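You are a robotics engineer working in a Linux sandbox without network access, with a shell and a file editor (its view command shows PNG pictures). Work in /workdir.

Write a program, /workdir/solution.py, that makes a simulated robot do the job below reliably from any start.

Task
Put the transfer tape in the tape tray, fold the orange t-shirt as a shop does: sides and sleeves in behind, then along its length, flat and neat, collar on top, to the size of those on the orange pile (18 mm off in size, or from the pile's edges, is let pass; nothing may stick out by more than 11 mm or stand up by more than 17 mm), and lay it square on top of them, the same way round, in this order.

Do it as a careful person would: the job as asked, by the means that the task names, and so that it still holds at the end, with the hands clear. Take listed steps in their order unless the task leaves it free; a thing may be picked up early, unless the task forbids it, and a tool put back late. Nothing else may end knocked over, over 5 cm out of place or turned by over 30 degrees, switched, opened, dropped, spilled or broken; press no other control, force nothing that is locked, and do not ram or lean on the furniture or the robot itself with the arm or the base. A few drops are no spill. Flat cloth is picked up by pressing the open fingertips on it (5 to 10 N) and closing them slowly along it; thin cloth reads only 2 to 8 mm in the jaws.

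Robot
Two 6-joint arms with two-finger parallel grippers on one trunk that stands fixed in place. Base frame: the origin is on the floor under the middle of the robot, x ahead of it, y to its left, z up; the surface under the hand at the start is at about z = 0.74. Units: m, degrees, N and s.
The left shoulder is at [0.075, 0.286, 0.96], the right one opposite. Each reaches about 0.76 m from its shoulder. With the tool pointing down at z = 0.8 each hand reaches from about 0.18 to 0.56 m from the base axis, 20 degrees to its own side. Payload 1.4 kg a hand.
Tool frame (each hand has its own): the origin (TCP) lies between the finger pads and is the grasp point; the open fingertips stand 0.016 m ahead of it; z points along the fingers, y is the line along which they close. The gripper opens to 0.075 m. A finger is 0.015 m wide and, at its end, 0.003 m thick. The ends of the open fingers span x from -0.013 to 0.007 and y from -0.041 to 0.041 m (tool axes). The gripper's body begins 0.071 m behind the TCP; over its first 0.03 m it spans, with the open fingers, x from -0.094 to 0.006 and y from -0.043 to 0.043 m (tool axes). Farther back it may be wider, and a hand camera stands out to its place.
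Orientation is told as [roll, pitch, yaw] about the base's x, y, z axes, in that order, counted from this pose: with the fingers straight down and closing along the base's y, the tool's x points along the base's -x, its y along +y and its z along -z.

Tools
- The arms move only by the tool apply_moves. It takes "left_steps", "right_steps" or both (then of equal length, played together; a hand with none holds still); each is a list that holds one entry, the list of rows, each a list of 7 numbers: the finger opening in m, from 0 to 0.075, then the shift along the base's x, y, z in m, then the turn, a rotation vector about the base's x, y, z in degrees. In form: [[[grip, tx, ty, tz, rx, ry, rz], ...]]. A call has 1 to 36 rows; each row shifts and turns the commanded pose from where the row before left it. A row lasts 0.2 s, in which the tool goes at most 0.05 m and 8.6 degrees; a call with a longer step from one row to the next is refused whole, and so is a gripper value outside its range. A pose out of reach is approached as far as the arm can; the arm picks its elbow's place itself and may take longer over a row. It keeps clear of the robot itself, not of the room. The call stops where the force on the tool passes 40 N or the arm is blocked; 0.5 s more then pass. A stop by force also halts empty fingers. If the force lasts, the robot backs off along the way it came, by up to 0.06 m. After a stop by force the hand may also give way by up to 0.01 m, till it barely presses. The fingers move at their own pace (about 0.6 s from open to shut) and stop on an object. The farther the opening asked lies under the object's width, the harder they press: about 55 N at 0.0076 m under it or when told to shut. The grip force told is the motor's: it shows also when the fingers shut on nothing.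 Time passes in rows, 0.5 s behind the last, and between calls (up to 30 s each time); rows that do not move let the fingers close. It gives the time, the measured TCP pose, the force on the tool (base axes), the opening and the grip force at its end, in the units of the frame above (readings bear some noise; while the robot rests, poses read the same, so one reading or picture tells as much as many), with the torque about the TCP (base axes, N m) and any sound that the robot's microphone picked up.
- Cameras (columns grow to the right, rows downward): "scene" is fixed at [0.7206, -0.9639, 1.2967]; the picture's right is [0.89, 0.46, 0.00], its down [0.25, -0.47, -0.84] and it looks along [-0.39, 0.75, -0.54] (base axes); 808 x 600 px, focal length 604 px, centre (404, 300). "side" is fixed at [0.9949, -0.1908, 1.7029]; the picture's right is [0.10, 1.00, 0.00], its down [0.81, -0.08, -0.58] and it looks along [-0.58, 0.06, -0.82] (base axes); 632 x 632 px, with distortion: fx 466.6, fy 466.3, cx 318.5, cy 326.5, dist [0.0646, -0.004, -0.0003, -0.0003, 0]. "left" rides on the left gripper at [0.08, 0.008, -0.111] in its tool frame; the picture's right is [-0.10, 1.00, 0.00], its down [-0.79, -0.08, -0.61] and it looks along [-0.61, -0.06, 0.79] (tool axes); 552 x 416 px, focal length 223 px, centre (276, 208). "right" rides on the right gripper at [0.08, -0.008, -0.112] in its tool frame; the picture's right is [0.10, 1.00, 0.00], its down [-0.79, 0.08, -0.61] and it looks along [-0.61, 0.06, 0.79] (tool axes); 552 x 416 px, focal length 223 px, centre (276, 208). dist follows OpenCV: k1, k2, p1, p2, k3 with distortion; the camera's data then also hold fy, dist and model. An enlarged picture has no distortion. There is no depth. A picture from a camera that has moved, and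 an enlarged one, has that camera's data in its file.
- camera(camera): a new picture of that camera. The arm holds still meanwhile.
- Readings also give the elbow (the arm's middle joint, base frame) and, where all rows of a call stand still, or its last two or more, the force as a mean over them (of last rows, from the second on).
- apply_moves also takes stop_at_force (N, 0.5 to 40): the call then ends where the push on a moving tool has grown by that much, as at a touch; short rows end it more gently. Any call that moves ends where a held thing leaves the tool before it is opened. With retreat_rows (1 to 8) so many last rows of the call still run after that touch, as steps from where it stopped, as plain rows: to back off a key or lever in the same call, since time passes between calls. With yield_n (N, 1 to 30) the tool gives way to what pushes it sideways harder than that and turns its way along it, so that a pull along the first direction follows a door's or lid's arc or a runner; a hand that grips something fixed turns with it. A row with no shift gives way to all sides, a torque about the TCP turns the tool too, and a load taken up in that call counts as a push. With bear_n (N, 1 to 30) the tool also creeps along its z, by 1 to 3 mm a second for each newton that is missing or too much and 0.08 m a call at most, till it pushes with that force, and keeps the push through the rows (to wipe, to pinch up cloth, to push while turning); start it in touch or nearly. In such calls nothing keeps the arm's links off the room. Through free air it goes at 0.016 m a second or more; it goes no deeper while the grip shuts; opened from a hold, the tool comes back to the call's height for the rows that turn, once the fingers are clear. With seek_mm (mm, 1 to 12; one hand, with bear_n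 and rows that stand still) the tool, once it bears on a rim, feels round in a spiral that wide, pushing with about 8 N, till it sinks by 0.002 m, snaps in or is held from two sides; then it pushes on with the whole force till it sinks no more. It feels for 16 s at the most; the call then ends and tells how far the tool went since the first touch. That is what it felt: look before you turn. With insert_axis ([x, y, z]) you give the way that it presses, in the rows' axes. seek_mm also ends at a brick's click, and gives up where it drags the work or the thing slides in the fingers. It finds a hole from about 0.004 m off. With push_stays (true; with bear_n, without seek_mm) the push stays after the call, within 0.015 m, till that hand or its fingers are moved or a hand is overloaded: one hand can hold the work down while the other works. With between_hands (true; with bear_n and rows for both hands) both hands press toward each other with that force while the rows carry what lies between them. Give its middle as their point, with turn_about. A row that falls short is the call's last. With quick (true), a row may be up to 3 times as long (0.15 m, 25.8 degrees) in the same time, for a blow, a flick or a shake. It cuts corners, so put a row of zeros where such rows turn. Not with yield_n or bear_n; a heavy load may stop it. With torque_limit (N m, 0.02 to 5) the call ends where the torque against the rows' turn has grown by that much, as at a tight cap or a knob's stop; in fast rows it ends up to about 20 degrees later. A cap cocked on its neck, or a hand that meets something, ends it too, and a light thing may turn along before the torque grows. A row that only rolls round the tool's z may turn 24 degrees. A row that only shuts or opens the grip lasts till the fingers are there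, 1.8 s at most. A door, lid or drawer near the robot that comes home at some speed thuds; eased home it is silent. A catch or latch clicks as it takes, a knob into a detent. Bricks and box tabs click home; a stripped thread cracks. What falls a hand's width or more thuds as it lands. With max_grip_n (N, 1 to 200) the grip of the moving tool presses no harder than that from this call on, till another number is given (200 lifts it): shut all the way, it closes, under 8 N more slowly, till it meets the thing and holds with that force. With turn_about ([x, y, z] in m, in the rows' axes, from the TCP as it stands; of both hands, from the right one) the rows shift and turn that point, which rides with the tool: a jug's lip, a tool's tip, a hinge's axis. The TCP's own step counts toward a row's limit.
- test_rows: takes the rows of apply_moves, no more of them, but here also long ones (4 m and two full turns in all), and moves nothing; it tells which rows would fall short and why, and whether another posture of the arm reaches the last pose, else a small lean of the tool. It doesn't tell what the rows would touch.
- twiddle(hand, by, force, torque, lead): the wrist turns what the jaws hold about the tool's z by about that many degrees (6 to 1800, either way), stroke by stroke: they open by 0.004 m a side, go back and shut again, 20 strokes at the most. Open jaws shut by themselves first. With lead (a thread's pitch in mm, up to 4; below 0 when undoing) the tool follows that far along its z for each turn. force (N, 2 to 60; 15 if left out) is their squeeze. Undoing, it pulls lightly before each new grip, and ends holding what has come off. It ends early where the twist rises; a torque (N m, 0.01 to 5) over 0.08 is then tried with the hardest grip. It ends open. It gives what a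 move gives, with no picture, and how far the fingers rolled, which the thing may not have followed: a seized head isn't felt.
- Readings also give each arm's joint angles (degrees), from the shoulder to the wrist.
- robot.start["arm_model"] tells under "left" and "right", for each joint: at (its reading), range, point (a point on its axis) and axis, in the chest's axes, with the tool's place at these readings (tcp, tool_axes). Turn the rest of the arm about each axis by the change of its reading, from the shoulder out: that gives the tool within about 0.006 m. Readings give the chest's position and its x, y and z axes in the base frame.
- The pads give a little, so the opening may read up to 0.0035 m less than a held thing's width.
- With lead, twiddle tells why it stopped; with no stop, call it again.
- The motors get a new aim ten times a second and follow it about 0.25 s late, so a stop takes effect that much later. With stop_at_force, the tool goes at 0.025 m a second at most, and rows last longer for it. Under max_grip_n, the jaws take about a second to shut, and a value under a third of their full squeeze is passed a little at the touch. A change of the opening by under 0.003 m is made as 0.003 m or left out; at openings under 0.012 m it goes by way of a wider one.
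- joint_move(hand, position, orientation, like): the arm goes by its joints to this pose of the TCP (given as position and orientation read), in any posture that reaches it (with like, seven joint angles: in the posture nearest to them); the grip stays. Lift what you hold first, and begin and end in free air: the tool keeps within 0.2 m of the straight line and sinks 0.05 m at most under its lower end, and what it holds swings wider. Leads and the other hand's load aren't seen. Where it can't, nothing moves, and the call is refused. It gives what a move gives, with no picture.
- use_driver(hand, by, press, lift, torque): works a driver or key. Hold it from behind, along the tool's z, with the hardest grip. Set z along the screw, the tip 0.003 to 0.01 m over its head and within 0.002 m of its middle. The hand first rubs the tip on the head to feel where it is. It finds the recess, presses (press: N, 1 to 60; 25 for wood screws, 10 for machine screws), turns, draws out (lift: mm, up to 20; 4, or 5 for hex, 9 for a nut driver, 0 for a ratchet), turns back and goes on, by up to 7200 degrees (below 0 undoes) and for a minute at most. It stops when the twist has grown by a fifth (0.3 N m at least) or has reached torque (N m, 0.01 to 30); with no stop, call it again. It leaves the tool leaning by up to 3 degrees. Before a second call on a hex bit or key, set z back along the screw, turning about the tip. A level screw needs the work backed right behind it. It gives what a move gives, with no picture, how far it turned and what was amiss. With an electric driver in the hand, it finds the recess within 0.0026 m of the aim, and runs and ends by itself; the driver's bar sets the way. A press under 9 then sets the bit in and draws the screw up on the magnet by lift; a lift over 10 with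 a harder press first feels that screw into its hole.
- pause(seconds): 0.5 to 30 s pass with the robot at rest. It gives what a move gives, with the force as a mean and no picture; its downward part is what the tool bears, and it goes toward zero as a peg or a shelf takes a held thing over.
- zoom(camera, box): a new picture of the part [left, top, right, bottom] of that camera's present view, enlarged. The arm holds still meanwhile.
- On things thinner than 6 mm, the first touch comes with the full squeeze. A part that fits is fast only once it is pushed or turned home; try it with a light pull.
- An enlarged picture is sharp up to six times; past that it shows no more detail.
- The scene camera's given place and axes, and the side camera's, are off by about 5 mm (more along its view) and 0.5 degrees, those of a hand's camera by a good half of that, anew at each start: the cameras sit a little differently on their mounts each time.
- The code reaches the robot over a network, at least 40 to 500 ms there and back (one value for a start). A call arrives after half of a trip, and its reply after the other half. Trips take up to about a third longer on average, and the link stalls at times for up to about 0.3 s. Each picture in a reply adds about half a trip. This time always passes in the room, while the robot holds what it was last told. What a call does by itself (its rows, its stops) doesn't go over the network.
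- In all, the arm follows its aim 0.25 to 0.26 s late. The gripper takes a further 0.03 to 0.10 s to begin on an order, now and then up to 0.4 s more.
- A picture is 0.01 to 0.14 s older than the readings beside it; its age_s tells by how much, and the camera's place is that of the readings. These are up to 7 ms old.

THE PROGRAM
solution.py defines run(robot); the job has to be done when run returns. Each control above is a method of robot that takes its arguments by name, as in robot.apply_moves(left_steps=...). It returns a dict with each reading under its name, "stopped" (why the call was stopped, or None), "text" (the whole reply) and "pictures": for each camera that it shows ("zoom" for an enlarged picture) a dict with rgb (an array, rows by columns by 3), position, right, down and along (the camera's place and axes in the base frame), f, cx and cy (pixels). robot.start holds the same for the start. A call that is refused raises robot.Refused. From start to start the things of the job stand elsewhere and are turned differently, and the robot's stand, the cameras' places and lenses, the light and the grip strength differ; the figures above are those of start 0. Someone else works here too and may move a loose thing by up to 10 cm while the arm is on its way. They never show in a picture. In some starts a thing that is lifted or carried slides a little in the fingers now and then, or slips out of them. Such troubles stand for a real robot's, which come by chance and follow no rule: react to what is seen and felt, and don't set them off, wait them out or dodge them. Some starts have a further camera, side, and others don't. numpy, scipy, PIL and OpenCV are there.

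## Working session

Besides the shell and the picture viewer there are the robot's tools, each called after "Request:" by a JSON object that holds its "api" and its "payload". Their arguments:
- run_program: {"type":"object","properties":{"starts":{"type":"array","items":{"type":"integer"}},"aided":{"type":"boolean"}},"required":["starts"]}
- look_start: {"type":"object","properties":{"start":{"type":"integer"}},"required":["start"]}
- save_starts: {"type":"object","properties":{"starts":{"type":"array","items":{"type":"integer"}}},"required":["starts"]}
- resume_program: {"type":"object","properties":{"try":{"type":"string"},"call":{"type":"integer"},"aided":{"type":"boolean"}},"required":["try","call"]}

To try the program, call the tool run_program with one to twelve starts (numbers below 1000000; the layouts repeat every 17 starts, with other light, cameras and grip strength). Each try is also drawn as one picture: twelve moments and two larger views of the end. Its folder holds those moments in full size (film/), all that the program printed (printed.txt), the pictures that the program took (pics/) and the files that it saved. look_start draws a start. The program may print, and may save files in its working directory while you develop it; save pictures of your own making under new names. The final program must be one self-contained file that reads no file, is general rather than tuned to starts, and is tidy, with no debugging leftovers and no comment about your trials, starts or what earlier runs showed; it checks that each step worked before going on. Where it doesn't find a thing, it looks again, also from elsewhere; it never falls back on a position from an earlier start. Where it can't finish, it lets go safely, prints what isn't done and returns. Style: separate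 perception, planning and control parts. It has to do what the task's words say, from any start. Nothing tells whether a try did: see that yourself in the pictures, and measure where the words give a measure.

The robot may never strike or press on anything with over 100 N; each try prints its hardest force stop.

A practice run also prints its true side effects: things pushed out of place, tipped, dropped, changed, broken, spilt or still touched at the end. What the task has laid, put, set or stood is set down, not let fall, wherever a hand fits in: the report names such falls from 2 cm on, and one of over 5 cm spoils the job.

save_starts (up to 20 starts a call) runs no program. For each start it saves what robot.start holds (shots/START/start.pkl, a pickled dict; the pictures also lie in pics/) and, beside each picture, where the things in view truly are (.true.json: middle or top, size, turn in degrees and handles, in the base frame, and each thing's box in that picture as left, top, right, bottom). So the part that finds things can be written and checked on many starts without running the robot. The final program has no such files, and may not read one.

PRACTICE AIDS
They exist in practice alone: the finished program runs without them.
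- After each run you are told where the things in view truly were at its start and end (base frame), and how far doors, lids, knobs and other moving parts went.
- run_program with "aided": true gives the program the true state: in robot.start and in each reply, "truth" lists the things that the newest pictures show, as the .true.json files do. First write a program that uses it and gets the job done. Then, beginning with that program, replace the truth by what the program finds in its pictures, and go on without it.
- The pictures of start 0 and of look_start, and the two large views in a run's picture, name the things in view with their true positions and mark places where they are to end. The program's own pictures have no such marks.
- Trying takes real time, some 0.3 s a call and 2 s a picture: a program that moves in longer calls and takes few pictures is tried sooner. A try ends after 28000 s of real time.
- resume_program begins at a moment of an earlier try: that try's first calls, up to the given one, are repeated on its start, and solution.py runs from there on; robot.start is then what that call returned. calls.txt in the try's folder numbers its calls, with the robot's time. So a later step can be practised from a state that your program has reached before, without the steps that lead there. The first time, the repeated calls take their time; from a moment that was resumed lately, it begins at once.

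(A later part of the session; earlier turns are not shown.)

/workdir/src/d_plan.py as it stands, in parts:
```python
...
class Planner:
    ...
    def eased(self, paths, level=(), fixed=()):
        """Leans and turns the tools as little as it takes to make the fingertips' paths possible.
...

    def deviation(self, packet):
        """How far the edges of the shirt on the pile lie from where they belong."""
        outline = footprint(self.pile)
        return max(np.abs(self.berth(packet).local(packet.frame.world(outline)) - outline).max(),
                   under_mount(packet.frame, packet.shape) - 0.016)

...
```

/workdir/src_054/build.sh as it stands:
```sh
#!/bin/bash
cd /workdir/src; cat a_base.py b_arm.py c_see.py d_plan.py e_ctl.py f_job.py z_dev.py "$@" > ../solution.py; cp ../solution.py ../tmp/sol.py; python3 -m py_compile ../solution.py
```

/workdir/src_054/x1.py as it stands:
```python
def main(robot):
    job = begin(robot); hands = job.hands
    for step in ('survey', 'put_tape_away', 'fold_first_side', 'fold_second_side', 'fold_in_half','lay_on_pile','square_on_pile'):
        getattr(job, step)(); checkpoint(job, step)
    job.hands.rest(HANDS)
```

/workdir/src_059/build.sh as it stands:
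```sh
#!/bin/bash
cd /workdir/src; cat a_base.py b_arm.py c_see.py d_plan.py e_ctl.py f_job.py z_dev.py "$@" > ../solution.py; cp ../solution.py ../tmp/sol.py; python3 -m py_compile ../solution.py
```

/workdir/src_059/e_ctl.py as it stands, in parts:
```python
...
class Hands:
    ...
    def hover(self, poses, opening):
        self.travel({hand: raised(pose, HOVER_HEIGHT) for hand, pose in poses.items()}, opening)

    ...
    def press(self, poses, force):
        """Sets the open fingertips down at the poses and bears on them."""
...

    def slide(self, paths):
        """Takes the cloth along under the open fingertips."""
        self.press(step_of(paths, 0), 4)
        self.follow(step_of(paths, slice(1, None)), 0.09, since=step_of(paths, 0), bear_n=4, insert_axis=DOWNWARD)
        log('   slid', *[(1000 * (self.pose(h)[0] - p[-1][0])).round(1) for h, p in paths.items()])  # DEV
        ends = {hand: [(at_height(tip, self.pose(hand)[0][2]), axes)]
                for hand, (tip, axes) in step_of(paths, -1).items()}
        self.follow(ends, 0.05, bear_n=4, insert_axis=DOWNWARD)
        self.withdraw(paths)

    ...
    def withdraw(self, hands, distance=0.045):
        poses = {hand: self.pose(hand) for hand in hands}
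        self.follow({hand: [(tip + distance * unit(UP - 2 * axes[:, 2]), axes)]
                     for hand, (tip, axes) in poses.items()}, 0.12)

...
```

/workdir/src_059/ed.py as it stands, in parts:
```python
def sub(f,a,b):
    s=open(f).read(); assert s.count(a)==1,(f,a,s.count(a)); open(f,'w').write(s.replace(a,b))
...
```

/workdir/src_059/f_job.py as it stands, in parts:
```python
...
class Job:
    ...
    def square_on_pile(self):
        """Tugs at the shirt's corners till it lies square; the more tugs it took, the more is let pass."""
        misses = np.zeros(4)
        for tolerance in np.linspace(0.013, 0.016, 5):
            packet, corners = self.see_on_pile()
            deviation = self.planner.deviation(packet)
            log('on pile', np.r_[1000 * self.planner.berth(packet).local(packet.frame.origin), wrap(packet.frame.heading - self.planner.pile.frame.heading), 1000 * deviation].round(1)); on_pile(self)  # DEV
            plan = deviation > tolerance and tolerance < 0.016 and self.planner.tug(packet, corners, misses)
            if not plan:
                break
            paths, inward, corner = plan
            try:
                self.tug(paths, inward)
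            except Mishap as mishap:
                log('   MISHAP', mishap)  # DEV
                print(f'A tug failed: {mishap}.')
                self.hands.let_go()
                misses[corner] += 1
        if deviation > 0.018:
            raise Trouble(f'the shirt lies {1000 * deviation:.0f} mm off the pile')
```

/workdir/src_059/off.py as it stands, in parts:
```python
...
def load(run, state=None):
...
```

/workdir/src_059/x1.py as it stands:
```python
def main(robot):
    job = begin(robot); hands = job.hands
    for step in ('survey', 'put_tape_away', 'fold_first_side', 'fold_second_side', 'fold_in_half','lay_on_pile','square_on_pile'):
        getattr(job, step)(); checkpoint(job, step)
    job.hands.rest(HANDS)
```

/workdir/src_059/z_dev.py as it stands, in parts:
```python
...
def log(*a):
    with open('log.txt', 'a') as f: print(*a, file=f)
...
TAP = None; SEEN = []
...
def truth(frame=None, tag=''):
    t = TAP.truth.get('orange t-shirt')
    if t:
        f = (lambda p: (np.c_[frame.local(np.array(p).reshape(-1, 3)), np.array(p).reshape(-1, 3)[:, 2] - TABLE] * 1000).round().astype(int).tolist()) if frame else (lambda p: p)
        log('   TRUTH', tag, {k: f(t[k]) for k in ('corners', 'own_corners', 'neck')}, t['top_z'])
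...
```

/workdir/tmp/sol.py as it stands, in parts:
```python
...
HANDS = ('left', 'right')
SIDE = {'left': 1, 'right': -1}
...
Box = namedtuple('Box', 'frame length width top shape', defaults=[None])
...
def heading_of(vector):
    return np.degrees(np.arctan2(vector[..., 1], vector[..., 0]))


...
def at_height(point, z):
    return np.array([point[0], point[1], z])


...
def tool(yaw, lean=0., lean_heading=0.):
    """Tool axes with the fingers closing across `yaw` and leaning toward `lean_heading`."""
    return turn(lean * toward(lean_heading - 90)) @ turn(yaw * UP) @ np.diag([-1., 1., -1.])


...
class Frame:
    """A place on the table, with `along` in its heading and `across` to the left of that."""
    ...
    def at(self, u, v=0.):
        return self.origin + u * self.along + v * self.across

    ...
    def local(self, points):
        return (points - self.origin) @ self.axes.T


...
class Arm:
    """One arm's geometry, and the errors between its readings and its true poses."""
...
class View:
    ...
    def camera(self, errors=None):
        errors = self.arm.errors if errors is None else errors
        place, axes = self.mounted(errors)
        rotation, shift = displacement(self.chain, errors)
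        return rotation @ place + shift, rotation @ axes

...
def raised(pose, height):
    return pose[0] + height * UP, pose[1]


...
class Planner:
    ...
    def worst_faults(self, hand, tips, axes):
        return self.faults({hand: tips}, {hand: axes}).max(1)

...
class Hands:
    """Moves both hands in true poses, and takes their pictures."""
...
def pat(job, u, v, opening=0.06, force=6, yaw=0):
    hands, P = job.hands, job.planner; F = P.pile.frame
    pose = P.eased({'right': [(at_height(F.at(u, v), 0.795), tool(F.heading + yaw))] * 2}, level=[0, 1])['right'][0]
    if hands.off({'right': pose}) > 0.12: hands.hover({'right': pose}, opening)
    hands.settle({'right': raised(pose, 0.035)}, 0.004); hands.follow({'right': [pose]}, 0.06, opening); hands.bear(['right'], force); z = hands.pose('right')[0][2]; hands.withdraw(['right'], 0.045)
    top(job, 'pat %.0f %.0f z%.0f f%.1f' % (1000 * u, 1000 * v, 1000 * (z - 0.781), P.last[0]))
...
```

```bash
cd /workdir/src; cat z_dev.py; cat ../tmp/exp; cat ../tmp/sum.sh; cat ../tmp/e1.py; cat ../tmp/probe.py; ls ../runs | tail -50
```

```text
# ---------------------------------------------------------------- dev
import os, re, pickle, time
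np.set_printoptions(precision=4, suppress=True, linewidth=220)
def log(*a):
    with open('log.txt', 'a') as f: print(*a, file=f)
def which(): return int(re.search(r'start(\d+)', os.getcwd()).group(1))
class Tap:
    def __init__(s, robot, calls=0):
        s.robot = robot; s.start = dict(robot.start); s.Refused = robot.Refused; s.calls = calls; s.truth = {}; s.t0 = time.time(); s.t = 0; s.note(s.start); s.pics = dict(s.start.get('pictures') or {}); s.n = 0
    def note(s, r):
        for t in r.get('truth') or []:
            if 'centre' in t and not (t['name'].startswith('folded') and t['centre'][2] < 0.76): s.truth[t['name']] = t
        s.t = r.get('t', s.t)
    def __getattr__(s, name):
        def call(**kw):
            r = getattr(s.robot, name)(**kw); s.calls += 1; s.note(r)
            if name == 'apply_moves':
                extra = [l for l in r['text'].split('\n') if not l.startswith(('t:', 'left_', 'right_', 'chest', 'left joints allow', 'right joints allow', 'stops so', 'hardest', 'truth'))]
                if extra: log('   NOTE', s.calls, extra)
                if r['stopped']: log('   STOPPED', s.calls, r['stopped'])
            return r
        return call
TAP = None; SEEN = []
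_picture = Hands.picture
def picture(s, hand):
    p = _picture(s, hand)
    SEEN.append((TAP.calls, hand, {**p, 'rgb': cv2.imencode('.png', p['rgb'])[1]}, s.reading(hand), s.gap(hand), dict(TAP.truth), s.arms[hand].errors))
    return p
Hands.picture = picture
def say(job, tag, hands=HANDS):
    h = job.hands
    log('%-9s #%d t=%.0f rt=%.0f' % (tag, TAP.calls, TAP.t, time.time() - TAP.t0), *['| %s %s F%s gap %.1f' % (k[0], h.pose(k)[0], h.reply[k + '_force'], 1000 * h.gap(k)) for k in hands])
def snap(tag, X, size=0.45, cams=('side',)):
    for c in cams:
        if c not in TAP.pics:
            try: TAP.pics[c] = TAP.camera(camera=c)['pictures'][c]
            except TAP.Refused: c = 'scene'; TAP.pics[c] = TAP.pics.get(c) or TAP.camera(camera=c)['pictures'][c]
        p = TAP.pics[c]; d = np.asarray(X) - p['position']; z = d @ p['along']
        u = p['f'] * (d @ p['right']) / z + p['cx']; v = p['f'] * (d @ p['down']) / z + p['cy']; s = p['f'] * size / z / 2; H, W = p['rgb'].shape[:2]
        box = [int(max(0, u - s * 1.33)), int(max(0, v - s)), int(min(W, u + s * 1.33)), int(min(H, v + s))]
        if box[2] - box[0] < 10 or box[3] - box[1] < 10: continue
        TAP.n += 1; cv2.imwrite('z%02d_%s_%s.jpg' % (TAP.n, tag, c), TAP.zoom(camera=c, box=box)['pictures']['zoom']['rgb'][:, :, ::-1])
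def truth(frame=None, tag=''):
    t = TAP.truth.get('orange t-shirt')
    if t:
        f = (lambda p: (np.c_[frame.local(np.array(p).reshape(-1, 3)), np.array(p).reshape(-1, 3)[:, 2] - TABLE] * 1000).round().astype(int).tolist()) if frame else (lambda p: p)
        log('   TRUTH', tag, {k: f(t[k]) for k in ('corners', 'own_corners', 'neck')}, t['top_z'])
def on_pile(job):
    t = TAP.truth.get('folded orange t-shirt'); s = TAP.truth.get('orange t-shirt')
    snap('pile', job.planner.pile.frame.origin + 0.04 * UP, 0.3, ('scene',))
    if t and s:
        T = Frame(t['centre'], t['yaw'] + 90); c = T.local(np.array(s['corners'])); c = c[np.argsort(heading_of(c - c.mean(0)))]; r = lambda p: (1000 * p).round().astype(int).tolist()
        log('   ONPILE mid', r(c.mean(0)), '%.1f' % np.mean((heading_of(c - c.mean(0)) % 90) - 45), 'ADCB', r(c), 'neck', r(T.local(np.array(s['neck']))), s['top_z'], 'pile seen', r(T.local(job.planner.pile.frame.origin)), '%.1f' % (job.planner.pile.frame.heading - T.heading))
def flat(o):
    if isinstance(o, Frame): return ('Frame', o.origin, o.heading)
    if isinstance(o, Box): return ('Box', [flat(x) for x in o])
    return o
def unflat(o):
    if isinstance(o, tuple) and isinstance(o[0], str): return Frame(*o[1:]) if o[0] == 'Frame' else Box(*map(unflat, o[1]))
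    return o
def checkpoint(job, tag):
    log('== CHECKPOINT', tag, 'call', TAP.calls, 't=%.0f rt=%.0f' % (TAP.t, time.time() - TAP.t0))
    pickle.dump(dict(calls=TAP.calls, start={k: v for k, v in TAP.start.items() if k in ('arm_model', 'chest position', 'chest axes')}, reply={k: v for k, v in job.hands.reply.items() if k != 'pictures'}, opening=job.hands.opening,
                     errors={h: a.errors for h, a in job.hands.arms.items()}, boxes=[flat(job.planner.pile), flat(job.planner.tray)], state={k: flat(v) for k, v in vars(job).items() if k not in ('hands', 'planner')}), open('state_%s.pkl' % tag, 'wb'))
def begin(robot, resume=None):
    global TAP
    st = pickle.load(open(resume, 'rb')) if resume else None
    TAP = Tap(robot, st['calls'] if st else 0)
    if st: TAP.start.update({**st['reply'], **st['start']})
    job = Job(TAP)
    if st:
        job.hands.opening = st['opening']
        for h in HANDS: job.hands.arms[h].errors = st['errors'][h]
        job.planner.pile, job.planner.tray = map(unflat, st['boxes'])
        for k, v in st['state'].items(): setattr(job, k, unflat(v))
    return job
def run(robot):
    import traceback
    try: main(robot)
    except Exception: log(traceback.format_exc())
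    finally: pickle.dump(SEEN, open('seen.pkl', 'wb'))
def side_view(job, hand, target, tag, azimuth=None, base_z=TABLE):
    hands, P = job.hands, job.planner; opts = []
    for x, y, off, lean in product(np.arange(0.3, 0.62, 0.04), np.arange(-0.6, 0.4, 0.05), (-36, 36), (35, 45)):
        tip = np.array([x, y, 0.785]); d = length((target - tip) * FLAT); yaw = heading_of(target - tip) + off
        if 0.25 < d < 0.65 and outside(tip, P.pile) > 0.08: opts.append((tip, tool(yaw, lean, yaw), d))
    f = P.worst_faults(hand, np.array([o[0] for o in opts]), np.array([o[1] for o in opts]))
    cost = 100 * f + np.array([o[2] + (0 if azimuth is None else abs((heading_of(target - o[0]) - azimuth + 90) % 180 - 90) / 30) for o in opts])
    tip, axes, _ = opts[cost.argmin()]
    hands.travel({hand: (tip, axes)}, 0.002); v = hands.look([hand])[0]; c, A = v.camera()
    look = unit((target - c) * FLAT); right = np.cross(look, UP)
    G = np.dstack(np.meshgrid(np.arange(-0.18, 0.18, 0.0005), np.arange(0.09, -0.02, -0.0005)))
    pts = at_height(target, base_z) + G[..., :1] * right + G[..., 1:] * UP
    px = v.pixels(pts).reshape(-1, 2); lo, hi = np.maximum(px.min(0) - 2, 0), np.minimum(px.max(0) + 2, [552, 416])
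    z = TAP.zoom(camera=hand, box=[int(lo[0]), int(lo[1]), int(hi[0]), int(hi[1])])['pictures']['zoom']
    zv = View(z, hands.arms[hand], hands.reading(hand), 0.075)
    R = zv.given_axes @ v.given_axes.T; rot, sh = displacement(v.chain, v.arm.errors)
    Az = rot @ v.given_axes @ turn(v.arm.errors[15:18]) @ v.given_axes.T @ zv.given_axes
    im = sample(z['rgb'][:, :, ::-1].copy(), zv.pixels(pts, (c, Az)))
    for h in (0, 21, 38): im[180 - 2 * h, ::6] = (0, 255, 0)
    t = TAP.truth.get('orange t-shirt')
    cv2.putText(im, '%d %s az %.0f camz %.0f top %.0f' % (which(), tag, heading_of(look), 1000 * (c[2] - base_z), 1000 * (t['top_z'] - base_z) if t else 0), (4, 16), 0, 0.5, (0, 200, 0), 1)
    TAP.n += 1; cv2.imwrite('s%02d_%s.jpg' % (TAP.n, tag), im)
def drag_log(job, step, pose):
    F = job.planner.pile.frame; r = lambda p: (1000 * p).round(1).tolist(); c = None
    if step % 2:
        TAP.camera(camera='scene'); s = TAP.truth.get('orange t-shirt')
        if s: c = np.array(s['corners']); c = np.c_[F.local(c), c[:, 2] - TABLE]; c = r(c[np.argsort(heading_of(c[:, :2] - c[:, :2].mean(0)))])
    log('   DRAG', [step, r(F.local(pose[0])), r(F.local(job.hands.pose('right')[0])), round(1000 * (job.hands.pose('right')[0] - pose[0])[2], 1), c, job.hands.gap('right')])
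def turn_between(first, second):
    return Rotation.from_matrix(second @ first.T).as_rotvec(degrees=True)


scan(job,'a')
for u,v in ((-0.085,0.05),(-0.085,-0.05),(-0.085,0),(-0.105,0.055),(-0.105,-0.055),(-0.06,0.055),(-0.06,-0.055),(-0.085,0.05)): pat(job,u,v)
scan(job,'b')
for d in runs/$1_start*; do echo "=== ${d##*start} $(head -1 $d/log.txt | grep -oE "'(${2:-xx})': [0-9.]+" | tr -d "' " | tr '\n' ' ')"; grep -E "^HEM|^strip|^packet|ONPILE|on pile \[|MISHAP|tug at|Trouble:|Error|unsettled|NOTE|STOPPED" $d/log.txt | sed -E 's/^strip.*width ([0-9.]+).*/S\1/; s/^packet.*turned (-?[0-9]+\.[0-9]).*\[([0-9. ]+) 0.765.*/P[\2]t\1/; s/ +/ /g; s/^ ONPILE (.*) pile seen.*/\n   \1\n/; s/NOTE ([0-9]+) ..(left|right) hand out of reach[^(]*\(row [0-9]+: (.{28}).*/N\1 \2 \3/; s/ tug at ([0-9]) \[[^]]*\] by/tug\1/' | cut -c1-170 | tr '\n' '|' | sed 's/||/\n/g; s/|$/\n/'; done
import sys,glob,pickle,cv2,numpy as np
sys.path.insert(0,'/workdir/src')
from off import grid,label,Frame,heading_of,sample,TABLE
ims=[];tops=[]
for f in sorted(glob.glob('/workdir/runs/0[67]*_start*/end.pkl'),key=lambda s:s.split('start')[1]):
    T,Z=pickle.load(open(f,'rb')); s,p=T['orange t-shirt'],T['folded orange t-shirt']; n=f.split('start')[1][:3]
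    F=Frame(p['centre'],p['yaw']+90); c=F.local(np.array(s['corners'])); o=np.argsort(heading_of(c-c.mean(0))); c=1000*c[o]; z=1000*(np.array(s['corners'])[o,2]-0.781)
    L=(c[1,0]+c[2,0]-c[0,0]-c[3,0])/2; W=(c[2,1]+c[3,1]-c[0,1]-c[1,1])/2
    e=[-(c[0,0]+c[3,0])/2-122,(c[1,0]+c[2,0])/2-122,-(c[0,1]+c[1,1])/2-107.5,(c[2,1]+c[3,1])/2-107.5]
    print(n,'LxW %.0f %.0f'%(L,W),'edges',np.round(e).tolist(),'corner out',np.round((np.abs(c)-[122,107.5]).max(0)).tolist(),'corner in',np.round((np.abs(c)-[122,107.5]).min(0)).tolist(),'top %.0f'%(1000*(s['top_z']-0.781)),'cz',z.round().tolist(),list(Z))
    ims.append(label(cv2.resize(Z['scene']['rgb'][:,:,::-1],(500,400)),n))
print(s)
grid(ims,4)
import numpy as np, cv2, pickle
def run(robot):
    T = {}; P = {}
    for cam in ('scene', 'side'):
        try: r = robot.camera(camera=cam)
        except robot.Refused: continue
        P[cam] = r['pictures'][cam]
        for t in r['truth']:
            if 'centre' in t and not (t['name'].startswith('folded') and t['centre'][2] < 0.76): T[t['name']] = t
    s, p = T['orange t-shirt'], T['folded orange t-shirt']
    Z = {}
    for cam, q in P.items():
        d = np.array(p['centre']) + [0, 0, 0.02] - q['position']; z = d @ q['along']
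        u = q['f'] * (d @ q['right']) / z + q['cx']; v = q['f'] * (d @ q['down']) / z + q['cy']; h = q['f'] * 0.19 / z; H, W = q['rgb'].shape[:2]
        Z[cam] = robot.zoom(camera=cam, box=[int(max(0, u - h)), int(max(0, v - h * .8)), int(min(W, u + h)), int(min(H, v + h * .8))])['pictures']['zoom']
    pickle.dump((T, Z), open('end.pkl', 'wb'))
    a = np.radians(p['yaw'] + 90); A = np.array([[np.cos(a), np.sin(a)], [-np.sin(a), np.cos(a)]])
    c = (np.array(s['corners'])[:, :2] - p['centre'][:2]) @ A.T; c = c[np.argsort(np.arctan2(*(c - c.mean(0)).T[::-1]))]
    print('corners', (1000 * c).round().astype(int).tolist(), 'top', s['top_z'], 'size', s.get('size'), 'pile', p.get('size'))
055_start409
055_start410
055_start411
055_start412
055_start413
055_start414
055_start415
055_start416
055_start417
055_start418
055_start419
056_start391
056_start395
056_start399
056_start411
057_start391
057_start395
057_start399
057_start411
058_start395
058_start399
058_start404
058_start411
059_start420
059_start421
059_start422
059_start423
059_start424
059_start425
059_start426
059_start427
059_start428
059_start429
059_start430
059_start431
060_start425
061_start420
062_start421
063_start422
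064_start423
065_start424
066_start426
067_start427
068_start428
069_start429
070_start430
071_start431
072_start431
073_start430
074_start429
```

```bash
cd /workdir/src; cat ed.py; python3 - <<'EOF'
from ed import sub
sub('d_plan.py', '''    def deviation(self, packet):''', '''    def pats(self):
        """Poses of the open fingertips along the fold of the shirt on the pile, where it bulges."""
        pile = self.pile.frame
        poses = [(at_height(pile.at(-0.085, v), self.pile.top + 0.014), tool(pile.heading)) for v in (0.05, -0.05, 0)]
        return self.eased({'right': poses}, level=range(len(poses)))['right']

    def deviation(self, packet):''')
sub('e_ctl.py', '''    def slide(self, paths):''', '''    def pat(self, poses):
        self.hover(poses, 0.06)
        self.press(poses, 6)
        self.withdraw(poses)

    def slide(self, paths):''')
sub('f_job.py', '''        """Tugs at the shirt's corners till it lies square; the more tugs it took, the more is let pass."""
        misses = np.zeros(4)
        for tolerance in np.linspace(0.013, 0.016, 5):
''', '''        """Pats the shirt flat and tugs at its corners till it lies square; the more tugs, the more is let pass."""
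        misses = np.zeros(4)
        for tolerance in np.linspace(0.013, 0.016, 5):
            top_log(self, 'before')  # DEV
            for pose in self.planner.pats():
                self.hands.pat({'right': pose})
                top_log(self, 'pat')  # DEV
''')
EOF
cat >> z_dev.py <<'EOF'
def top_log(job, tag):
    TAP.camera(camera='scene'); s = TAP.truth.get('orange t-shirt'); t = TAP.truth.get('folded orange t-shirt')
    if s and t:
        F = Frame(t['centre'], t['yaw'] + 90); c = F.local(np.array(s['corners'])); c = c[np.argsort(heading_of(c - c.mean(0)))]
        log('TOP', tag, '%.0f' % (1000 * (s['top_z'] - 0.781)), (1000 * c).round().astype(int).tolist())
EOF
ls /workdir /workdir/shots | head -80; cat off.py | head -50
```

```text
def sub(f,a,b):
    s=open(f).read(); assert s.count(a)==1,(f,a,s.count(a)); open(f,'w').write(s.replace(a,b))
def between(f,a,b,new):
    s=open(f).read(); i=s.index(a); j=s.index(b,i) if b else len(s); open(f,'w').write(s[:i]+new+s[j:])
/workdir:
__pycache__
dev
pics
runs
shots
solution.py
src
src_027
src_028
src_031
src_043
src_044
src_054
src_059
start0
tmp

/workdir/shots:
0
1
10
11
12
13
14
15
16
2
24
3
33
4
41
5
50
58
6
67
7
8
9
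import sys, glob; sys.path.insert(0,'/workdir/tmp'); sys.path.insert(0,'/workdir/dev')
from sol import *
import sol
sol.log=print
from mont import mont
def load(run, state=None):
    seen=pickle.load(open(f'/workdir/runs/{run}/seen.pkl','rb'))
    arms={h:Arm(np.array([0.06,0.3*SIDE[h],0.96])) for h in HANDS}; views=[]
    for call,h,pic,reading,gap,tr,*e in seen:
        if e: arms[h].errors=e[0]
        pic['rgb']=cv2.imdecode(pic['rgb'],1); v=View(pic,arms[h],reading,gap); v.rgb=pic['rgb']; v.hand=h; v.call=call; v.truth=tr; views.append(v)
    if state:
        st=pickle.load(open(state if '/' in state else f'/workdir/runs/{run}/state_{state}.pkl','rb'))
        for h in HANDS: arms[h].errors=st['errors'][h]
    return arms,views
def true_shirt(t):
    c=np.array(t['own_corners']); n=np.array(t['neck']); hem=c[np.argsort(-length(c-n))[:2]].mean(0)
    return Frame(n,heading_of(hem-n))
def overlay(v,polys=(),z=CLOTH,edges=True):
    im=v.rgb[:,:,::-1].copy()
    if edges:
        for p in v.edge: cv2.circle(im,tuple(int(x) for x in p),1,(255,0,0),-1)
    for P in polys:
        P=np.vstack([np.linspace(a,b,20) for a,b in zip(P,np.roll(P,-1,0))]); px=v.pixels(P)
        for a,b in zip(px,px[1:]):
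            if a[0]!=-99 and b[0]!=-99: cv2.line(im,tuple(int(x*4-2) for x in a),tuple(int(x*4-2) for x in b),(0,255,0),1,cv2.LINE_AA,2)
    return im
def ortho(views,frame,box,z=0.75,cell=0.0009):
    """best-view mosaic, u to the right, v up"""
    G=np.dstack(np.meshgrid(np.arange(box[0],box[1],cell),np.arange(box[3],box[2],-cell))); P=frame.world(G); P[...,2]=z
    out=np.zeros(P.shape,np.uint8); best=np.full(P.shape[:2],9.)
    for v in views:
        px=v.pixels(P); im=sample(v.rgb[:,:,::-1].copy(),px); c=v.camera()[0]
        bad=cv2.dilate((sample(v.dark.astype(np.float32),px,1.)>0.5).astype(np.uint8)&(px[...,1]>165),np.ones((9,9)))>0
        bad|=(px.min(-1)<2)|(px[...,0]>550)|(px[...,1]>414)
        d=length(P-c)**2/(c[2]-z)+bad*3
        m=d<best; out[m]=im[m]; best[m]=d[m]
    return out
def state(run,tag):
    st=pickle.load(open(f'/workdir/runs/{run}/state_{tag}.pkl','rb')); st['state']={k:unflat(v) for k,v in st['state'].items()}; st['pile']=unflat(st['boxes'][0]); return st
def label(im,t): cv2.putText(im,str(t),(4,18),0,0.6,(0,160,0),2); return im
def grid(ims,cols,out='/workdir/tmp/m.png'):
    H=max(i.shape[0] for i in ims); W=max(i.shape[1] for i in ims)
    ims=[np.pad(i,((0,H-i.shape[0]),(0,W-i.shape[1]),(0,0))) for i in ims]
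    while len(ims)%cols: ims.append(ims[0]*0)
    cv2.imwrite(out,np.vstack([np.hstack(ims[i:i+cols]) for i in range(0,len(ims),cols)]))
```

```bash
cd /workdir/src; ./build.sh x1.py; cat > ../tmp/p1.py <<'EOF'
import sys,json,glob; sys.path.insert(0,'/workdir/src')
from off import *
for n in range(17):
    T={}
    for f in glob.glob(f'/workdir/shots/{n}/pics/*.true.json'):
        j=json.load(open(f)); j=j if isinstance(j,list) else j.get('things',j)
        for t in j:
            if 'centre' in t and not (t['name'].startswith('folded') and t['centre'][2]<0.76): T[t['name']]=t
    t=T['folded orange t-shirt']
    arms={h:Arm(np.array([0.06,0.3*SIDE[h],0.96])) for h in HANDS}
    st=pickle.load(open(f'/workdir/shots/{n}/start.pkl','rb'))
    class R: start=st
    H=Hands(R); P=H.planner; P.pile=Box(Frame(t['centre'],t['yaw']+90),0.244,0.215,0.781)
    poses=P.pats(); last=P.last
    f=[P.worst_faults('right',np.array([raised(p,h)[0] for p in poses]),np.array([p[1] for p in poses])).max().round(1) for h in (-0.008,0.032,0.06)]
    print(n,np.round(t['centre'][:2],3),round(t['yaw']+90),'fault %.1f'%last[0],last[1],f,poses[0][0])
EOF
python3 ../tmp/p1.py
```

```text
0 [ 0.277 -0.566] -1 fault 0.0 [0. 0. 0.] [np.float64(0.0), np.float64(0.0), np.float64(0.0)] [ 0.1929 -0.5145  0.795 ]
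1 [ 0.317 -0.503] -10 fault 0.0 [0. 2. 0.] [np.float64(4.0), np.float64(0.0), np.float64(0.0)] [ 0.242 -0.439  0.795]
2 [ 0.33  -0.535] -10 fault 0.0 [0. 0. 0.] [np.float64(3.2), np.float64(0.0), np.float64(0.0)] [ 0.255 -0.471  0.795]
3 [ 0.318 -0.399] 8 fault 0.0 [0. 2. 0.] [np.float64(4.0), np.float64(0.0), np.float64(0.0)] [ 0.2269 -0.3613  0.795 ]
4 [ 0.359 -0.536] 2 fault 0.0 [0. 0. 0.] [np.float64(0.0), np.float64(0.0), np.float64(0.0)] [ 0.2723 -0.489   0.795 ]
5 [ 0.312 -0.408] 13 fault 0.0 [0. 2. 0.] [np.float64(4.0), np.float64(0.0), np.float64(0.0)] [ 0.2179 -0.3784  0.795 ]
6 [ 0.391 -0.541] 21 fault 0.0 [0. 0. 0.] [np.float64(0.0), np.float64(0.0), np.float64(0.0)] [ 0.2937 -0.5248  0.795 ]
7 [ 0.32  -0.545] 8 fault 0.0 [0. 0. 0.] [np.float64(0.0), np.float64(0.0), np.float64(0.0)] [ 0.2289 -0.5073  0.795 ]
8 [ 0.322 -0.356] 6 fault 0.0 [0. 2. 0.] [np.float64(4.0), np.float64(0.0), np.float64(0.0)] [ 0.2322 -0.3152  0.795 ]
9 [ 0.347 -0.329] -5 fault 0.0 [0. 2. 0.] [np.float64(4.0), np.float64(0.0), np.float64(0.0)] [ 0.2667 -0.2718  0.795 ]
10 [ 0.291 -0.441] -3 fault 0.0 [0. 2. 0.] [np.float64(4.0), np.float64(0.0), np.float64(0.0)] [ 0.2087 -0.3866  0.795 ]
11 [ 0.288 -0.376] 0 fault 0.0 [ 0. 12.  0.] [np.float64(1.3), np.float64(0.0), np.float64(0.0)] [ 0.203 -0.326  0.795]
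12 [ 0.41  -0.479] -1 fault 0.0 [0. 0. 0.] [np.float64(0.0), np.float64(0.0), np.float64(0.0)] [ 0.3259 -0.4275  0.795 ]
13 [ 0.406 -0.517] 3 fault 0.0 [0. 0. 0.] [np.float64(0.0), np.float64(0.0), np.float64(0.0)] [ 0.3185 -0.4715  0.795 ]
14 [ 0.313 -0.324] 23 fault 0.0 [1. 2. 0.] [np.float64(4.0), np.float64(0.0), np.float64(0.0)] [ 0.2152 -0.3112  0.795 ]
15 [ 0.402 -0.482] -12 fault 0.0 [0. 0. 0.] [np.float64(0.0), np.float64(0.0), np.float64(0.0)] [ 0.3293 -0.4154  0.795 ]
16 [ 0.287 -0.458] -11 fault 0.0 [0. 2. 0.] [np.float64(4.0), np.float64(0.0), np.float64(0.0)] [ 0.2131 -0.3927  0.795 ]
```

```bash
cd /workdir/src; python3 - <<'EOF'
from ed import sub
sub('d_plan.py','self.pile.top + 0.014), tool(pile.heading))','self.pile.top + 0.016), tool(pile.heading))')
EOF
./build.sh x1.py; python3 ../tmp/p1.py | cut -c1-60
```

```text
0 [ 0.277 -0.566] -1 fault 0.0 [0. 0. 0.] [np.float64(0.0), 
1 [ 0.317 -0.503] -10 fault 0.0 [0. 1. 0.] [np.float64(4.0),
2 [ 0.33  -0.535] -10 fault 0.0 [0. 0. 0.] [np.float64(2.3),
3 [ 0.318 -0.399] 8 fault 0.0 [0. 1. 0.] [np.float64(4.0), n
4 [ 0.359 -0.536] 2 fault 0.0 [0. 0. 0.] [np.float64(0.0), n
5 [ 0.312 -0.408] 13 fault 0.0 [0. 1. 0.] [np.float64(4.0), 
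6 [ 0.391 -0.541] 21 fault 0.0 [0. 0. 0.] [np.float64(0.0), 
7 [ 0.32  -0.545] 8 fault 0.0 [0. 0. 0.] [np.float64(0.0), n
8 [ 0.322 -0.356] 6 fault 0.0 [0. 1. 0.] [np.float64(4.0), n
9 [ 0.347 -0.329] -5 fault 0.0 [0. 1. 0.] [np.float64(4.0), 
10 [ 0.291 -0.441] -3 fault 0.0 [0. 1. 0.] [np.float64(4.0),
11 [ 0.288 -0.376] 0 fault 0.0 [ 0. 12.  0.] [np.float64(0.3
12 [ 0.41  -0.479] -1 fault 0.0 [0. 0. 0.] [np.float64(0.0),
13 [ 0.406 -0.517] 3 fault 0.0 [0. 0. 0.] [np.float64(0.0), 
14 [ 0.313 -0.324] 23 fault 0.0 [1. 2. 0.] [np.float64(3.7),
15 [ 0.402 -0.482] -12 fault 0.0 [0. 0. 0.] [np.float64(0.0)
16 [ 0.287 -0.458] -11 fault 0.0 [0. 1. 0.] [np.float64(4.0)
```

Request:
{"api": "run_program", "payload": {"starts": [432,433,434,435,436,437,438,439,440,441,442,443], "aided": true}}

```text
start 432: the program ran to its end; ended at 56 s after 48 calls; force stops 0; side effects: none; picture: runs/075_start432/film.png
truly, at the start (base frame, m): transfer tape middle [0.439, -0.358, 0.75], turned -157.0 degrees; tape tray top [0.5, 0.3, 0.744], turned -90.0 degrees; orange t-shirt middle [0.418, -0.103, 0.742], its own corners (two of the hem, then the upper outer ends) [[0.674, -0.29, 0.742], [0.681, 0.074, 0.743], [0.297, 0.174, 0.743], [0.286, -0.375, 0.743]], the middle of its top edge [0.194, -0.099, 0.742], 100% lying open; folded orange t-shirt middle [0.32, -0.545, 0.771], turned -82.0 degrees; folded orange t-shirt middle [0.322, -0.548, 0.75], turned -85.0 degrees; tape tray middle [0.5, 0.3, 0.754], turned -90.0 degrees
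truly, at the end (base frame, m): transfer tape middle [0.439, -0.358, 0.75], turned -157.0 degrees; tape tray top [0.5, 0.3, 0.744], turned -90.0 degrees; orange t-shirt middle [0.418, -0.103, 0.742], its own corners (two of the hem, then the upper outer ends) [[0.674, -0.29, 0.742], [0.681, 0.074, 0.743], [0.297, 0.174, 0.743], [0.286, -0.375, 0.743]], the middle of its top edge [0.194, -0.099, 0.742], 100% lying open; folded orange t-shirt middle [0.32, -0.545, 0.771], turned -82.0 degrees; folded orange t-shirt middle [0.322, -0.548, 0.75], turned -85.0 degrees; tape tray middle [0.5, 0.3, 0.754], turned -90.0 degrees; mailer leaflet middle [0.821, -0.02, 0.873], turned 90.0 degrees

start 433: the program ran to its end; ended at 59 s after 48 calls; force stops 0; side effects: none; picture: runs/075_start433/film.png
truly, at the start (base frame, m): transfer tape middle [0.534, -0.359, 0.75], turned -86.0 degrees; tape tray top [0.55, 0.5, 0.744], turned -90.0 degrees; orange t-shirt middle [0.475, 0.08, 0.742], its own corners (two of the hem, then the upper outer ends) [[0.741, -0.094, 0.742], [0.728, 0.27, 0.743], [0.339, 0.35, 0.743], [0.357, -0.199, 0.743]], the middle of its top edge [0.251, 0.072, 0.742], 100% lying open; folded orange t-shirt middle [0.322, -0.356, 0.771], turned -84.0 degrees; folded orange t-shirt middle [0.324, -0.36, 0.75], turned -86.0 degrees
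truly, at the end (base frame, m): transfer tape middle [0.534, -0.359, 0.75], turned -86.0 degrees; tape tray top [0.55, 0.5, 0.744], turned -90.0 degrees; orange t-shirt middle [0.475, 0.08, 0.742], its own corners (two of the hem, then the upper outer ends) [[0.741, -0.094, 0.742], [0.728, 0.27, 0.743], [0.339, 0.35, 0.743], [0.357, -0.199, 0.743]], the middle of its top edge [0.251, 0.072, 0.742], 100% lying open; folded orange t-shirt middle [0.322, -0.356, 0.771], turned -84.0 degrees; folded orange t-shirt middle [0.324, -0.36, 0.75], turned -86.0 degrees; tape tray middle [0.55, 0.5, 0.754], turned -90.0 degrees

start 434: the program ran to its end; ended at 52 s after 46 calls; force stops 0; side effects: none; picture: runs/075_start434/film.png
truly, at the start (base frame, m): transfer tape middle [0.56, -0.242, 0.75], turned 8.0 degrees; tape tray top [0.5, 0.5, 0.744], turned -90.0 degrees; orange t-shirt middle [0.417, 0.114, 0.742], its own corners (two of the hem, then the upper outer ends) [[0.688, -0.051, 0.742], [0.665, 0.313, 0.743], [0.273, 0.38, 0.743], [0.308, -0.167, 0.743]], the middle of its top edge [0.193, 0.1, 0.742], 100% lying open; folded orange t-shirt middle [0.347, -0.329, 0.771], turned -95.0 degrees; folded orange t-shirt middle [0.344, -0.342, 0.75], turned -98.0 degrees; tape tray middle [0.5, 0.5, 0.754], turned -90.0 degrees
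truly, at the end (base frame, m): transfer tape middle [0.56, -0.242, 0.75], turned 8.0 degrees; tape tray top [0.5, 0.5, 0.744], turned -90.0 degrees; orange t-shirt middle [0.417, 0.114, 0.742], its own corners (two of the hem, then the upper outer ends) [[0.688, -0.051, 0.742], [0.665, 0.313, 0.743], [0.273, 0.38, 0.743], [0.308, -0.167, 0.743]], the middle of its top edge [0.193, 0.1, 0.742], 100% lying open; folded orange t-shirt middle [0.347, -0.329, 0.771], turned -95.0 degrees; folded orange t-shirt middle [0.344, -0.342, 0.75], turned -98.0 degrees; tape tray middle [0.5, 0.5, 0.754], turned -90.0 degrees

start 435: the program ran to its end; ended at 60 s after 48 calls; force stops 0; side effects: none; picture: runs/075_start435/film.png
truly, at the start (base frame, m): transfer tape middle [0.537, -0.424, 0.75], turned -27.0 degrees; tape tray top [0.5, 0.4, 0.744], turned -90.0 degrees; orange t-shirt middle [0.416, 0.002, 0.742], its own corners (two of the hem, then the upper outer ends) [[0.653, -0.209, 0.742], [0.695, 0.153, 0.743], [0.322, 0.289, 0.743], [0.259, -0.256, 0.743]], the middle of its top edge [0.194, 0.028, 0.742], 100% lying open; folded orange t-shirt middle [0.291, -0.441, 0.771], turned -93.0 degrees; folded orange t-shirt middle [0.289, -0.453, 0.75], turned -96.0 degrees; tape tray middle [0.5, 0.4, 0.754], turned -90.0 degrees
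truly, at the end (base frame, m): transfer tape middle [0.537, -0.424, 0.75], turned -27.0 degrees; tape tray top [0.5, 0.4, 0.744], turned -90.0 degrees; orange t-shirt middle [0.416, 0.002, 0.742], its own corners (two of the hem, then the upper outer ends) [[0.653, -0.209, 0.742], [0.695, 0.153, 0.743], [0.322, 0.289, 0.743], [0.259, -0.256, 0.743]], the middle of its top edge [0.194, 0.028, 0.742], 100% lying open; folded orange t-shirt middle [0.291, -0.441, 0.771], turned -93.0 degrees; folded orange t-shirt middle [0.289, -0.453, 0.75], turned -96.0 degrees; tape tray middle [0.5, 0.4, 0.754], turned -90.0 degrees; mailer leaflet middle [0.821, 0.08, 0.873], turned 90.0 degrees
truly, parts that move: blue mailer tuck flap turns from 90 (shut) to 0 (open) degrees: -0 at the start, -0 to -0 on the way, -0 at the end

start 436: the program ran to its end; ended at 58 s after 48 calls; force stops 0; side effects: none; picture: runs/075_start436/film.png
truly, at the start (base frame, m): transfer tape middle [0.533, -0.294, 0.75], turned 25.0 degrees; tape tray top [0.5, 0.5, 0.744], turned -90.0 degrees; orange t-shirt middle [0.422, 0.114, 0.742], its own corners (two of the hem, then the upper outer ends) [[0.7, -0.04, 0.742], [0.661, 0.323, 0.743], [0.267, 0.373, 0.743], [0.325, -0.172, 0.743]], the middle of its top edge [0.199, 0.09, 0.742], 100% lying open; folded orange t-shirt middle [0.288, -0.376, 0.771], turned -90.0 degrees; folded orange t-shirt middle [0.285, -0.384, 0.75], turned -92.0 degrees
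truly, at the end (base frame, m): transfer tape middle [0.533, -0.294, 0.75], turned 25.0 degrees; tape tray top [0.5, 0.5, 0.744], turned -90.0 degrees; orange t-shirt middle [0.422, 0.114, 0.742], its own corners (two of the hem, then the upper outer ends) [[0.7, -0.04, 0.742], [0.661, 0.323, 0.743], [0.267, 0.373, 0.743], [0.325, -0.172, 0.743]], the middle of its top edge [0.199, 0.09, 0.742], 100% lying open; folded orange t-shirt middle [0.288, -0.376, 0.771], turned -90.0 degrees; folded orange t-shirt middle [0.285, -0.384, 0.75], turned -92.0 degrees; tape tray middle [0.5, 0.5, 0.754], turned -90.0 degrees

start 437: the program ran to its end; ended at 73 s after 47 calls; force stops 0; side effects: none; picture: runs/075_start437/film.png
truly, at the start (base frame, m): transfer tape middle [0.655, -0.387, 0.75], turned 60.0 degrees; tape tray top [0.55, 0.35, 0.744], turned -90.0 degrees; orange t-shirt middle [0.466, -0.048, 0.742], its own corners (two of the hem, then the upper outer ends) [[0.723, -0.234, 0.742], [0.728, 0.13, 0.743], [0.344, 0.228, 0.743], [0.335, -0.32, 0.743]], the middle of its top edge [0.242, -0.044, 0.742], 100% lying open; folded orange t-shirt middle [0.41, -0.479, 0.771], turned -91.0 degrees; folded orange t-shirt middle [0.408, -0.489, 0.75], turned -93.0 degrees; tape tray middle [0.55, 0.35, 0.754], turned -90.0 degrees
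truly, at the end (base frame, m): transfer tape middle [0.655, -0.387, 0.75], turned 60.0 degrees; orange t-shirt middle [0.466, -0.048, 0.742], its own corners (two of the hem, then the upper outer ends) [[0.723, -0.234, 0.742], [0.728, 0.13, 0.743], [0.344, 0.228, 0.743], [0.335, -0.32, 0.743]], the middle of its top edge [0.242, -0.044, 0.742], 100% lying open; folded orange t-shirt middle [0.41, -0.479, 0.771], turned -91.0 degrees; folded orange t-shirt middle [0.408, -0.489, 0.75], turned -93.0 degrees; tape tray middle [0.55, 0.35, 0.754], turned -90.0 degrees

start 438: the program ran to its end; ended at 59 s after 50 calls; force stops 0; side effects: none; picture: runs/075_start438/film.png
truly, at the start (base frame, m): transfer tape middle [0.59, -0.311, 0.75], turned -2.0 degrees; tape tray top [0.55, 0.35, 0.744], turned -90.0 degrees; orange t-shirt middle [0.43, -0.042, 0.742], its own corners (two of the hem, then the upper outer ends) [[0.7, -0.209, 0.742], [0.679, 0.155, 0.743], [0.288, 0.225, 0.743], [0.319, -0.323, 0.743]], the middle of its top edge [0.206, -0.054, 0.742], 100% lying open; folded orange t-shirt middle [0.406, -0.517, 0.771], turned -87.0 degrees; folded orange t-shirt middle [0.405, -0.524, 0.75], turned -90.0 degrees; tape tray middle [0.55, 0.35, 0.754], turned -90.0 degrees
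truly, at the end (base frame, m): transfer tape middle [0.59, -0.311, 0.75], turned -2.0 degrees; tape tray top [0.55, 0.35, 0.744], turned -90.0 degrees; orange t-shirt middle [0.43, -0.042, 0.742], its own corners (two of the hem, then the upper outer ends) [[0.7, -0.209, 0.742], [0.679, 0.155, 0.743], [0.288, 0.225, 0.743], [0.319, -0.323, 0.743]], the middle of its top edge [0.206, -0.054, 0.742], 100% lying open; folded orange t-shirt middle [0.406, -0.517, 0.771], turned -87.0 degrees; folded orange t-shirt middle [0.405, -0.524, 0.75], turned -90.0 degrees; tape tray middle [0.55, 0.35, 0.754], turned -90.0 degrees

start 439: the program ran to its end; ended at 60 s after 48 calls; force stops 0; side effects: none; picture: runs/075_start439/film.png
truly, at the start (base frame, m): transfer tape middle [0.665, -0.256, 0.75], turned 87.0 degrees; tape tray top [0.5, 0.5, 0.744], turned -90.0 degrees; orange t-shirt middle [0.412, 0.091, 0.742], its own corners (two of the hem, then the upper outer ends) [[0.681, -0.076, 0.742], [0.661, 0.288, 0.743], [0.27, 0.358, 0.743], [0.301, -0.19, 0.743]], the middle of its top edge [0.188, 0.079, 0.742], 100% lying open; folded orange t-shirt middle [0.313, -0.324, 0.771], turned -67.0 degrees; folded orange t-shirt middle [0.315, -0.329, 0.75], turned -70.0 degrees; tape tray middle [0.5, 0.5, 0.754], turned -90.0 degrees
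truly, at the end (base frame, m): transfer tape middle [0.665, -0.256, 0.75], turned 87.0 degrees; orange t-shirt middle [0.412, 0.091, 0.742], its own corners (two of the hem, then the upper outer ends) [[0.681, -0.076, 0.742], [0.661, 0.288, 0.743], [0.27, 0.358, 0.743], [0.301, -0.19, 0.743]], the middle of its top edge [0.188, 0.079, 0.742], 100% lying open; folded orange t-shirt middle [0.313, -0.324, 0.771], turned -67.0 degrees; folded orange t-shirt middle [0.315, -0.329, 0.75], turned -70.0 degrees; tape tray middle [0.5, 0.5, 0.754], turned -90.0 degrees

start 440: the program ran to its end; ended at 61 s after 47 calls; force stops 0; side effects: none; picture: runs/075_start440/film.png
truly, at the start (base frame, m): transfer tape middle [0.636, -0.384, 0.75], turned 175.0 degrees; tape tray top [0.55, 0.35, 0.744], turned -90.0 degrees; orange t-shirt middle [0.456, -0.03, 0.742], its own corners (two of the hem, then the upper outer ends) [[0.703, -0.228, 0.742], [0.727, 0.136, 0.743], [0.347, 0.253, 0.742], [0.312, -0.295, 0.743]], the middle of its top edge [0.232, -0.015, 0.742], 100% lying open; folded orange t-shirt middle [0.402, -0.482, 0.771], turned -102.0 degrees; folded orange t-shirt middle [0.399, -0.494, 0.75], turned -104.0 degrees; tape tray middle [0.55, 0.35, 0.754], turned -90.0 degrees
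truly, at the end (base frame, m): transfer tape middle [0.636, -0.384, 0.75], turned 175.0 degrees; orange t-shirt middle [0.456, -0.03, 0.742], its own corners (two of the hem, then the upper outer ends) [[0.703, -0.228, 0.742], [0.727, 0.136, 0.743], [0.347, 0.253, 0.742], [0.312, -0.295, 0.743]], the middle of its top edge [0.232, -0.015, 0.742], 100% lying open; folded orange t-shirt middle [0.402, -0.482, 0.771], turned -102.0 degrees; folded orange t-shirt middle [0.399, -0.494, 0.75], turned -104.0 degrees; tape tray middle [0.55, 0.35, 0.754], turned -90.0 degrees

start 441: the program ran to its end; ended at 55 s after 46 calls; force stops 0; side effects: none; picture: runs/075_start441/film.png
truly, at the start (base frame, m): transfer tape middle [0.552, -0.37, 0.75], turned -41.0 degrees; tape tray top [0.5, 0.35, 0.744], turned -90.0 degrees; orange t-shirt middle [0.429, -0.032, 0.742], its own corners (two of the hem, then the upper outer ends) [[0.687, -0.217, 0.742], [0.69, 0.148, 0.743], [0.305, 0.244, 0.743], [0.3, -0.305, 0.743]], the middle of its top edge [0.205, -0.03, 0.742], 100% lying open; tape tray middle [0.5, 0.35, 0.754], turned -90.0 degrees; folded orange t-shirt middle [0.287, -0.458, 0.771], turned -101.0 degrees; folded orange t-shirt middle [0.283, -0.471, 0.75], turned -104.0 degrees
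truly, at the end (base frame, m): transfer tape middle [0.552, -0.37, 0.75], turned -41.0 degrees; tape tray top [0.5, 0.35, 0.744], turned -90.0 degrees; orange t-shirt middle [0.429, -0.032, 0.742], its own corners (two of the hem, then the upper outer ends) [[0.687, -0.217, 0.742], [0.69, 0.148, 0.743], [0.305, 0.244, 0.743], [0.3, -0.305, 0.743]], the middle of its top edge [0.205, -0.03, 0.742], 100% lying open; folded orange t-shirt middle [0.287, -0.458, 0.771], turned -101.0 degrees; folded orange t-shirt middle [0.283, -0.471, 0.75], turned -104.0 degrees; tape tray middle [0.5, 0.35, 0.754], turned -90.0 degrees

start 442: the program ran to its end; ended at 55 s after 47 calls; force stops 0; side effects: none; picture: runs/075_start442/film.png
truly, at the start (base frame, m): transfer tape middle [0.602, -0.542, 0.75], turned -166.0 degrees; tape tray top [0.5, 0.3, 0.744], turned -90.0 degrees; orange t-shirt middle [0.42, -0.09, 0.742], its own corners (two of the hem, then the upper outer ends) [[0.691, -0.255, 0.742], [0.667, 0.109, 0.743], [0.276, 0.176, 0.743], [0.311, -0.372, 0.743]], the middle of its top edge [0.196, -0.104, 0.742], 100% lying open; folded orange t-shirt middle [0.277, -0.566, 0.771], turned -91.0 degrees; folded orange t-shirt middle [0.275, -0.576, 0.75], turned -94.0 degrees; tape tray middle [0.5, 0.3, 0.754], turned -90.0 degrees
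truly, at the end (base frame, m): transfer tape middle [0.602, -0.542, 0.75], turned -166.0 degrees; tape tray top [0.5, 0.3, 0.744], turned -90.0 degrees; orange t-shirt middle [0.42, -0.09, 0.742], its own corners (two of the hem, then the upper outer ends) [[0.691, -0.255, 0.742], [0.667, 0.109, 0.743], [0.276, 0.176, 0.743], [0.311, -0.372, 0.743]], the middle of its top edge [0.196, -0.104, 0.742], 100% lying open; folded orange t-shirt middle [0.277, -0.566, 0.771], turned -91.0 degrees; folded orange t-shirt middle [0.275, -0.576, 0.75], turned -94.0 degrees; tape tray middle [0.5, 0.3, 0.754], turned -90.0 degrees

start 443: the program ran to its end; ended at 55 s after 47 calls; force stops 0; side effects: none; picture: runs/075_start443/film.png
truly, at the start (base frame, m): transfer tape middle [0.598, -0.54, 0.75], turned -159.0 degrees; tape tray top [0.5, 0.35, 0.744], turned -90.0 degrees; orange t-shirt middle [0.428, -0.033, 0.742], its own corners (two of the hem, then the upper outer ends) [[0.699, -0.198, 0.742], [0.675, 0.166, 0.743], [0.283, 0.233, 0.743], [0.32, -0.315, 0.742]], the middle of its top edge [0.204, -0.047, 0.742], 100% lying open; folded orange t-shirt middle [0.317, -0.503, 0.771], turned -100.0 degrees; folded orange t-shirt middle [0.314, -0.517, 0.75], turned -103.0 degrees; tape tray middle [0.5, 0.35, 0.754], turned -90.0 degrees
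truly, at the end (base frame, m): transfer tape middle [0.598, -0.54, 0.75], turned -159.0 degrees; tape tray top [0.5, 0.35, 0.744], turned -90.0 degrees; orange t-shirt middle [0.428, -0.033, 0.742], its own corners (two of the hem, then the upper outer ends) [[0.699, -0.198, 0.742], [0.675, 0.166, 0.743], [0.283, 0.233, 0.743], [0.32, -0.315, 0.742]], the middle of its top edge [0.204, -0.047, 0.742], 100% lying open; folded orange t-shirt middle [0.317, -0.503, 0.771], turned -100.0 degrees; folded orange t-shirt middle [0.314, -0.517, 0.75], turned -103.0 degrees; tape tray middle [0.5, 0.35, 0.754], turned -90.0 degrees; mailer leaflet middle [0.821, 0.03, 0.873], turned 90.0 degrees
truly, parts that move: blue mailer tuck flap turns from 90 (shut) to 0 (open) degrees: -0 at the start, -0 to -0 on the way, -0 at the end
```

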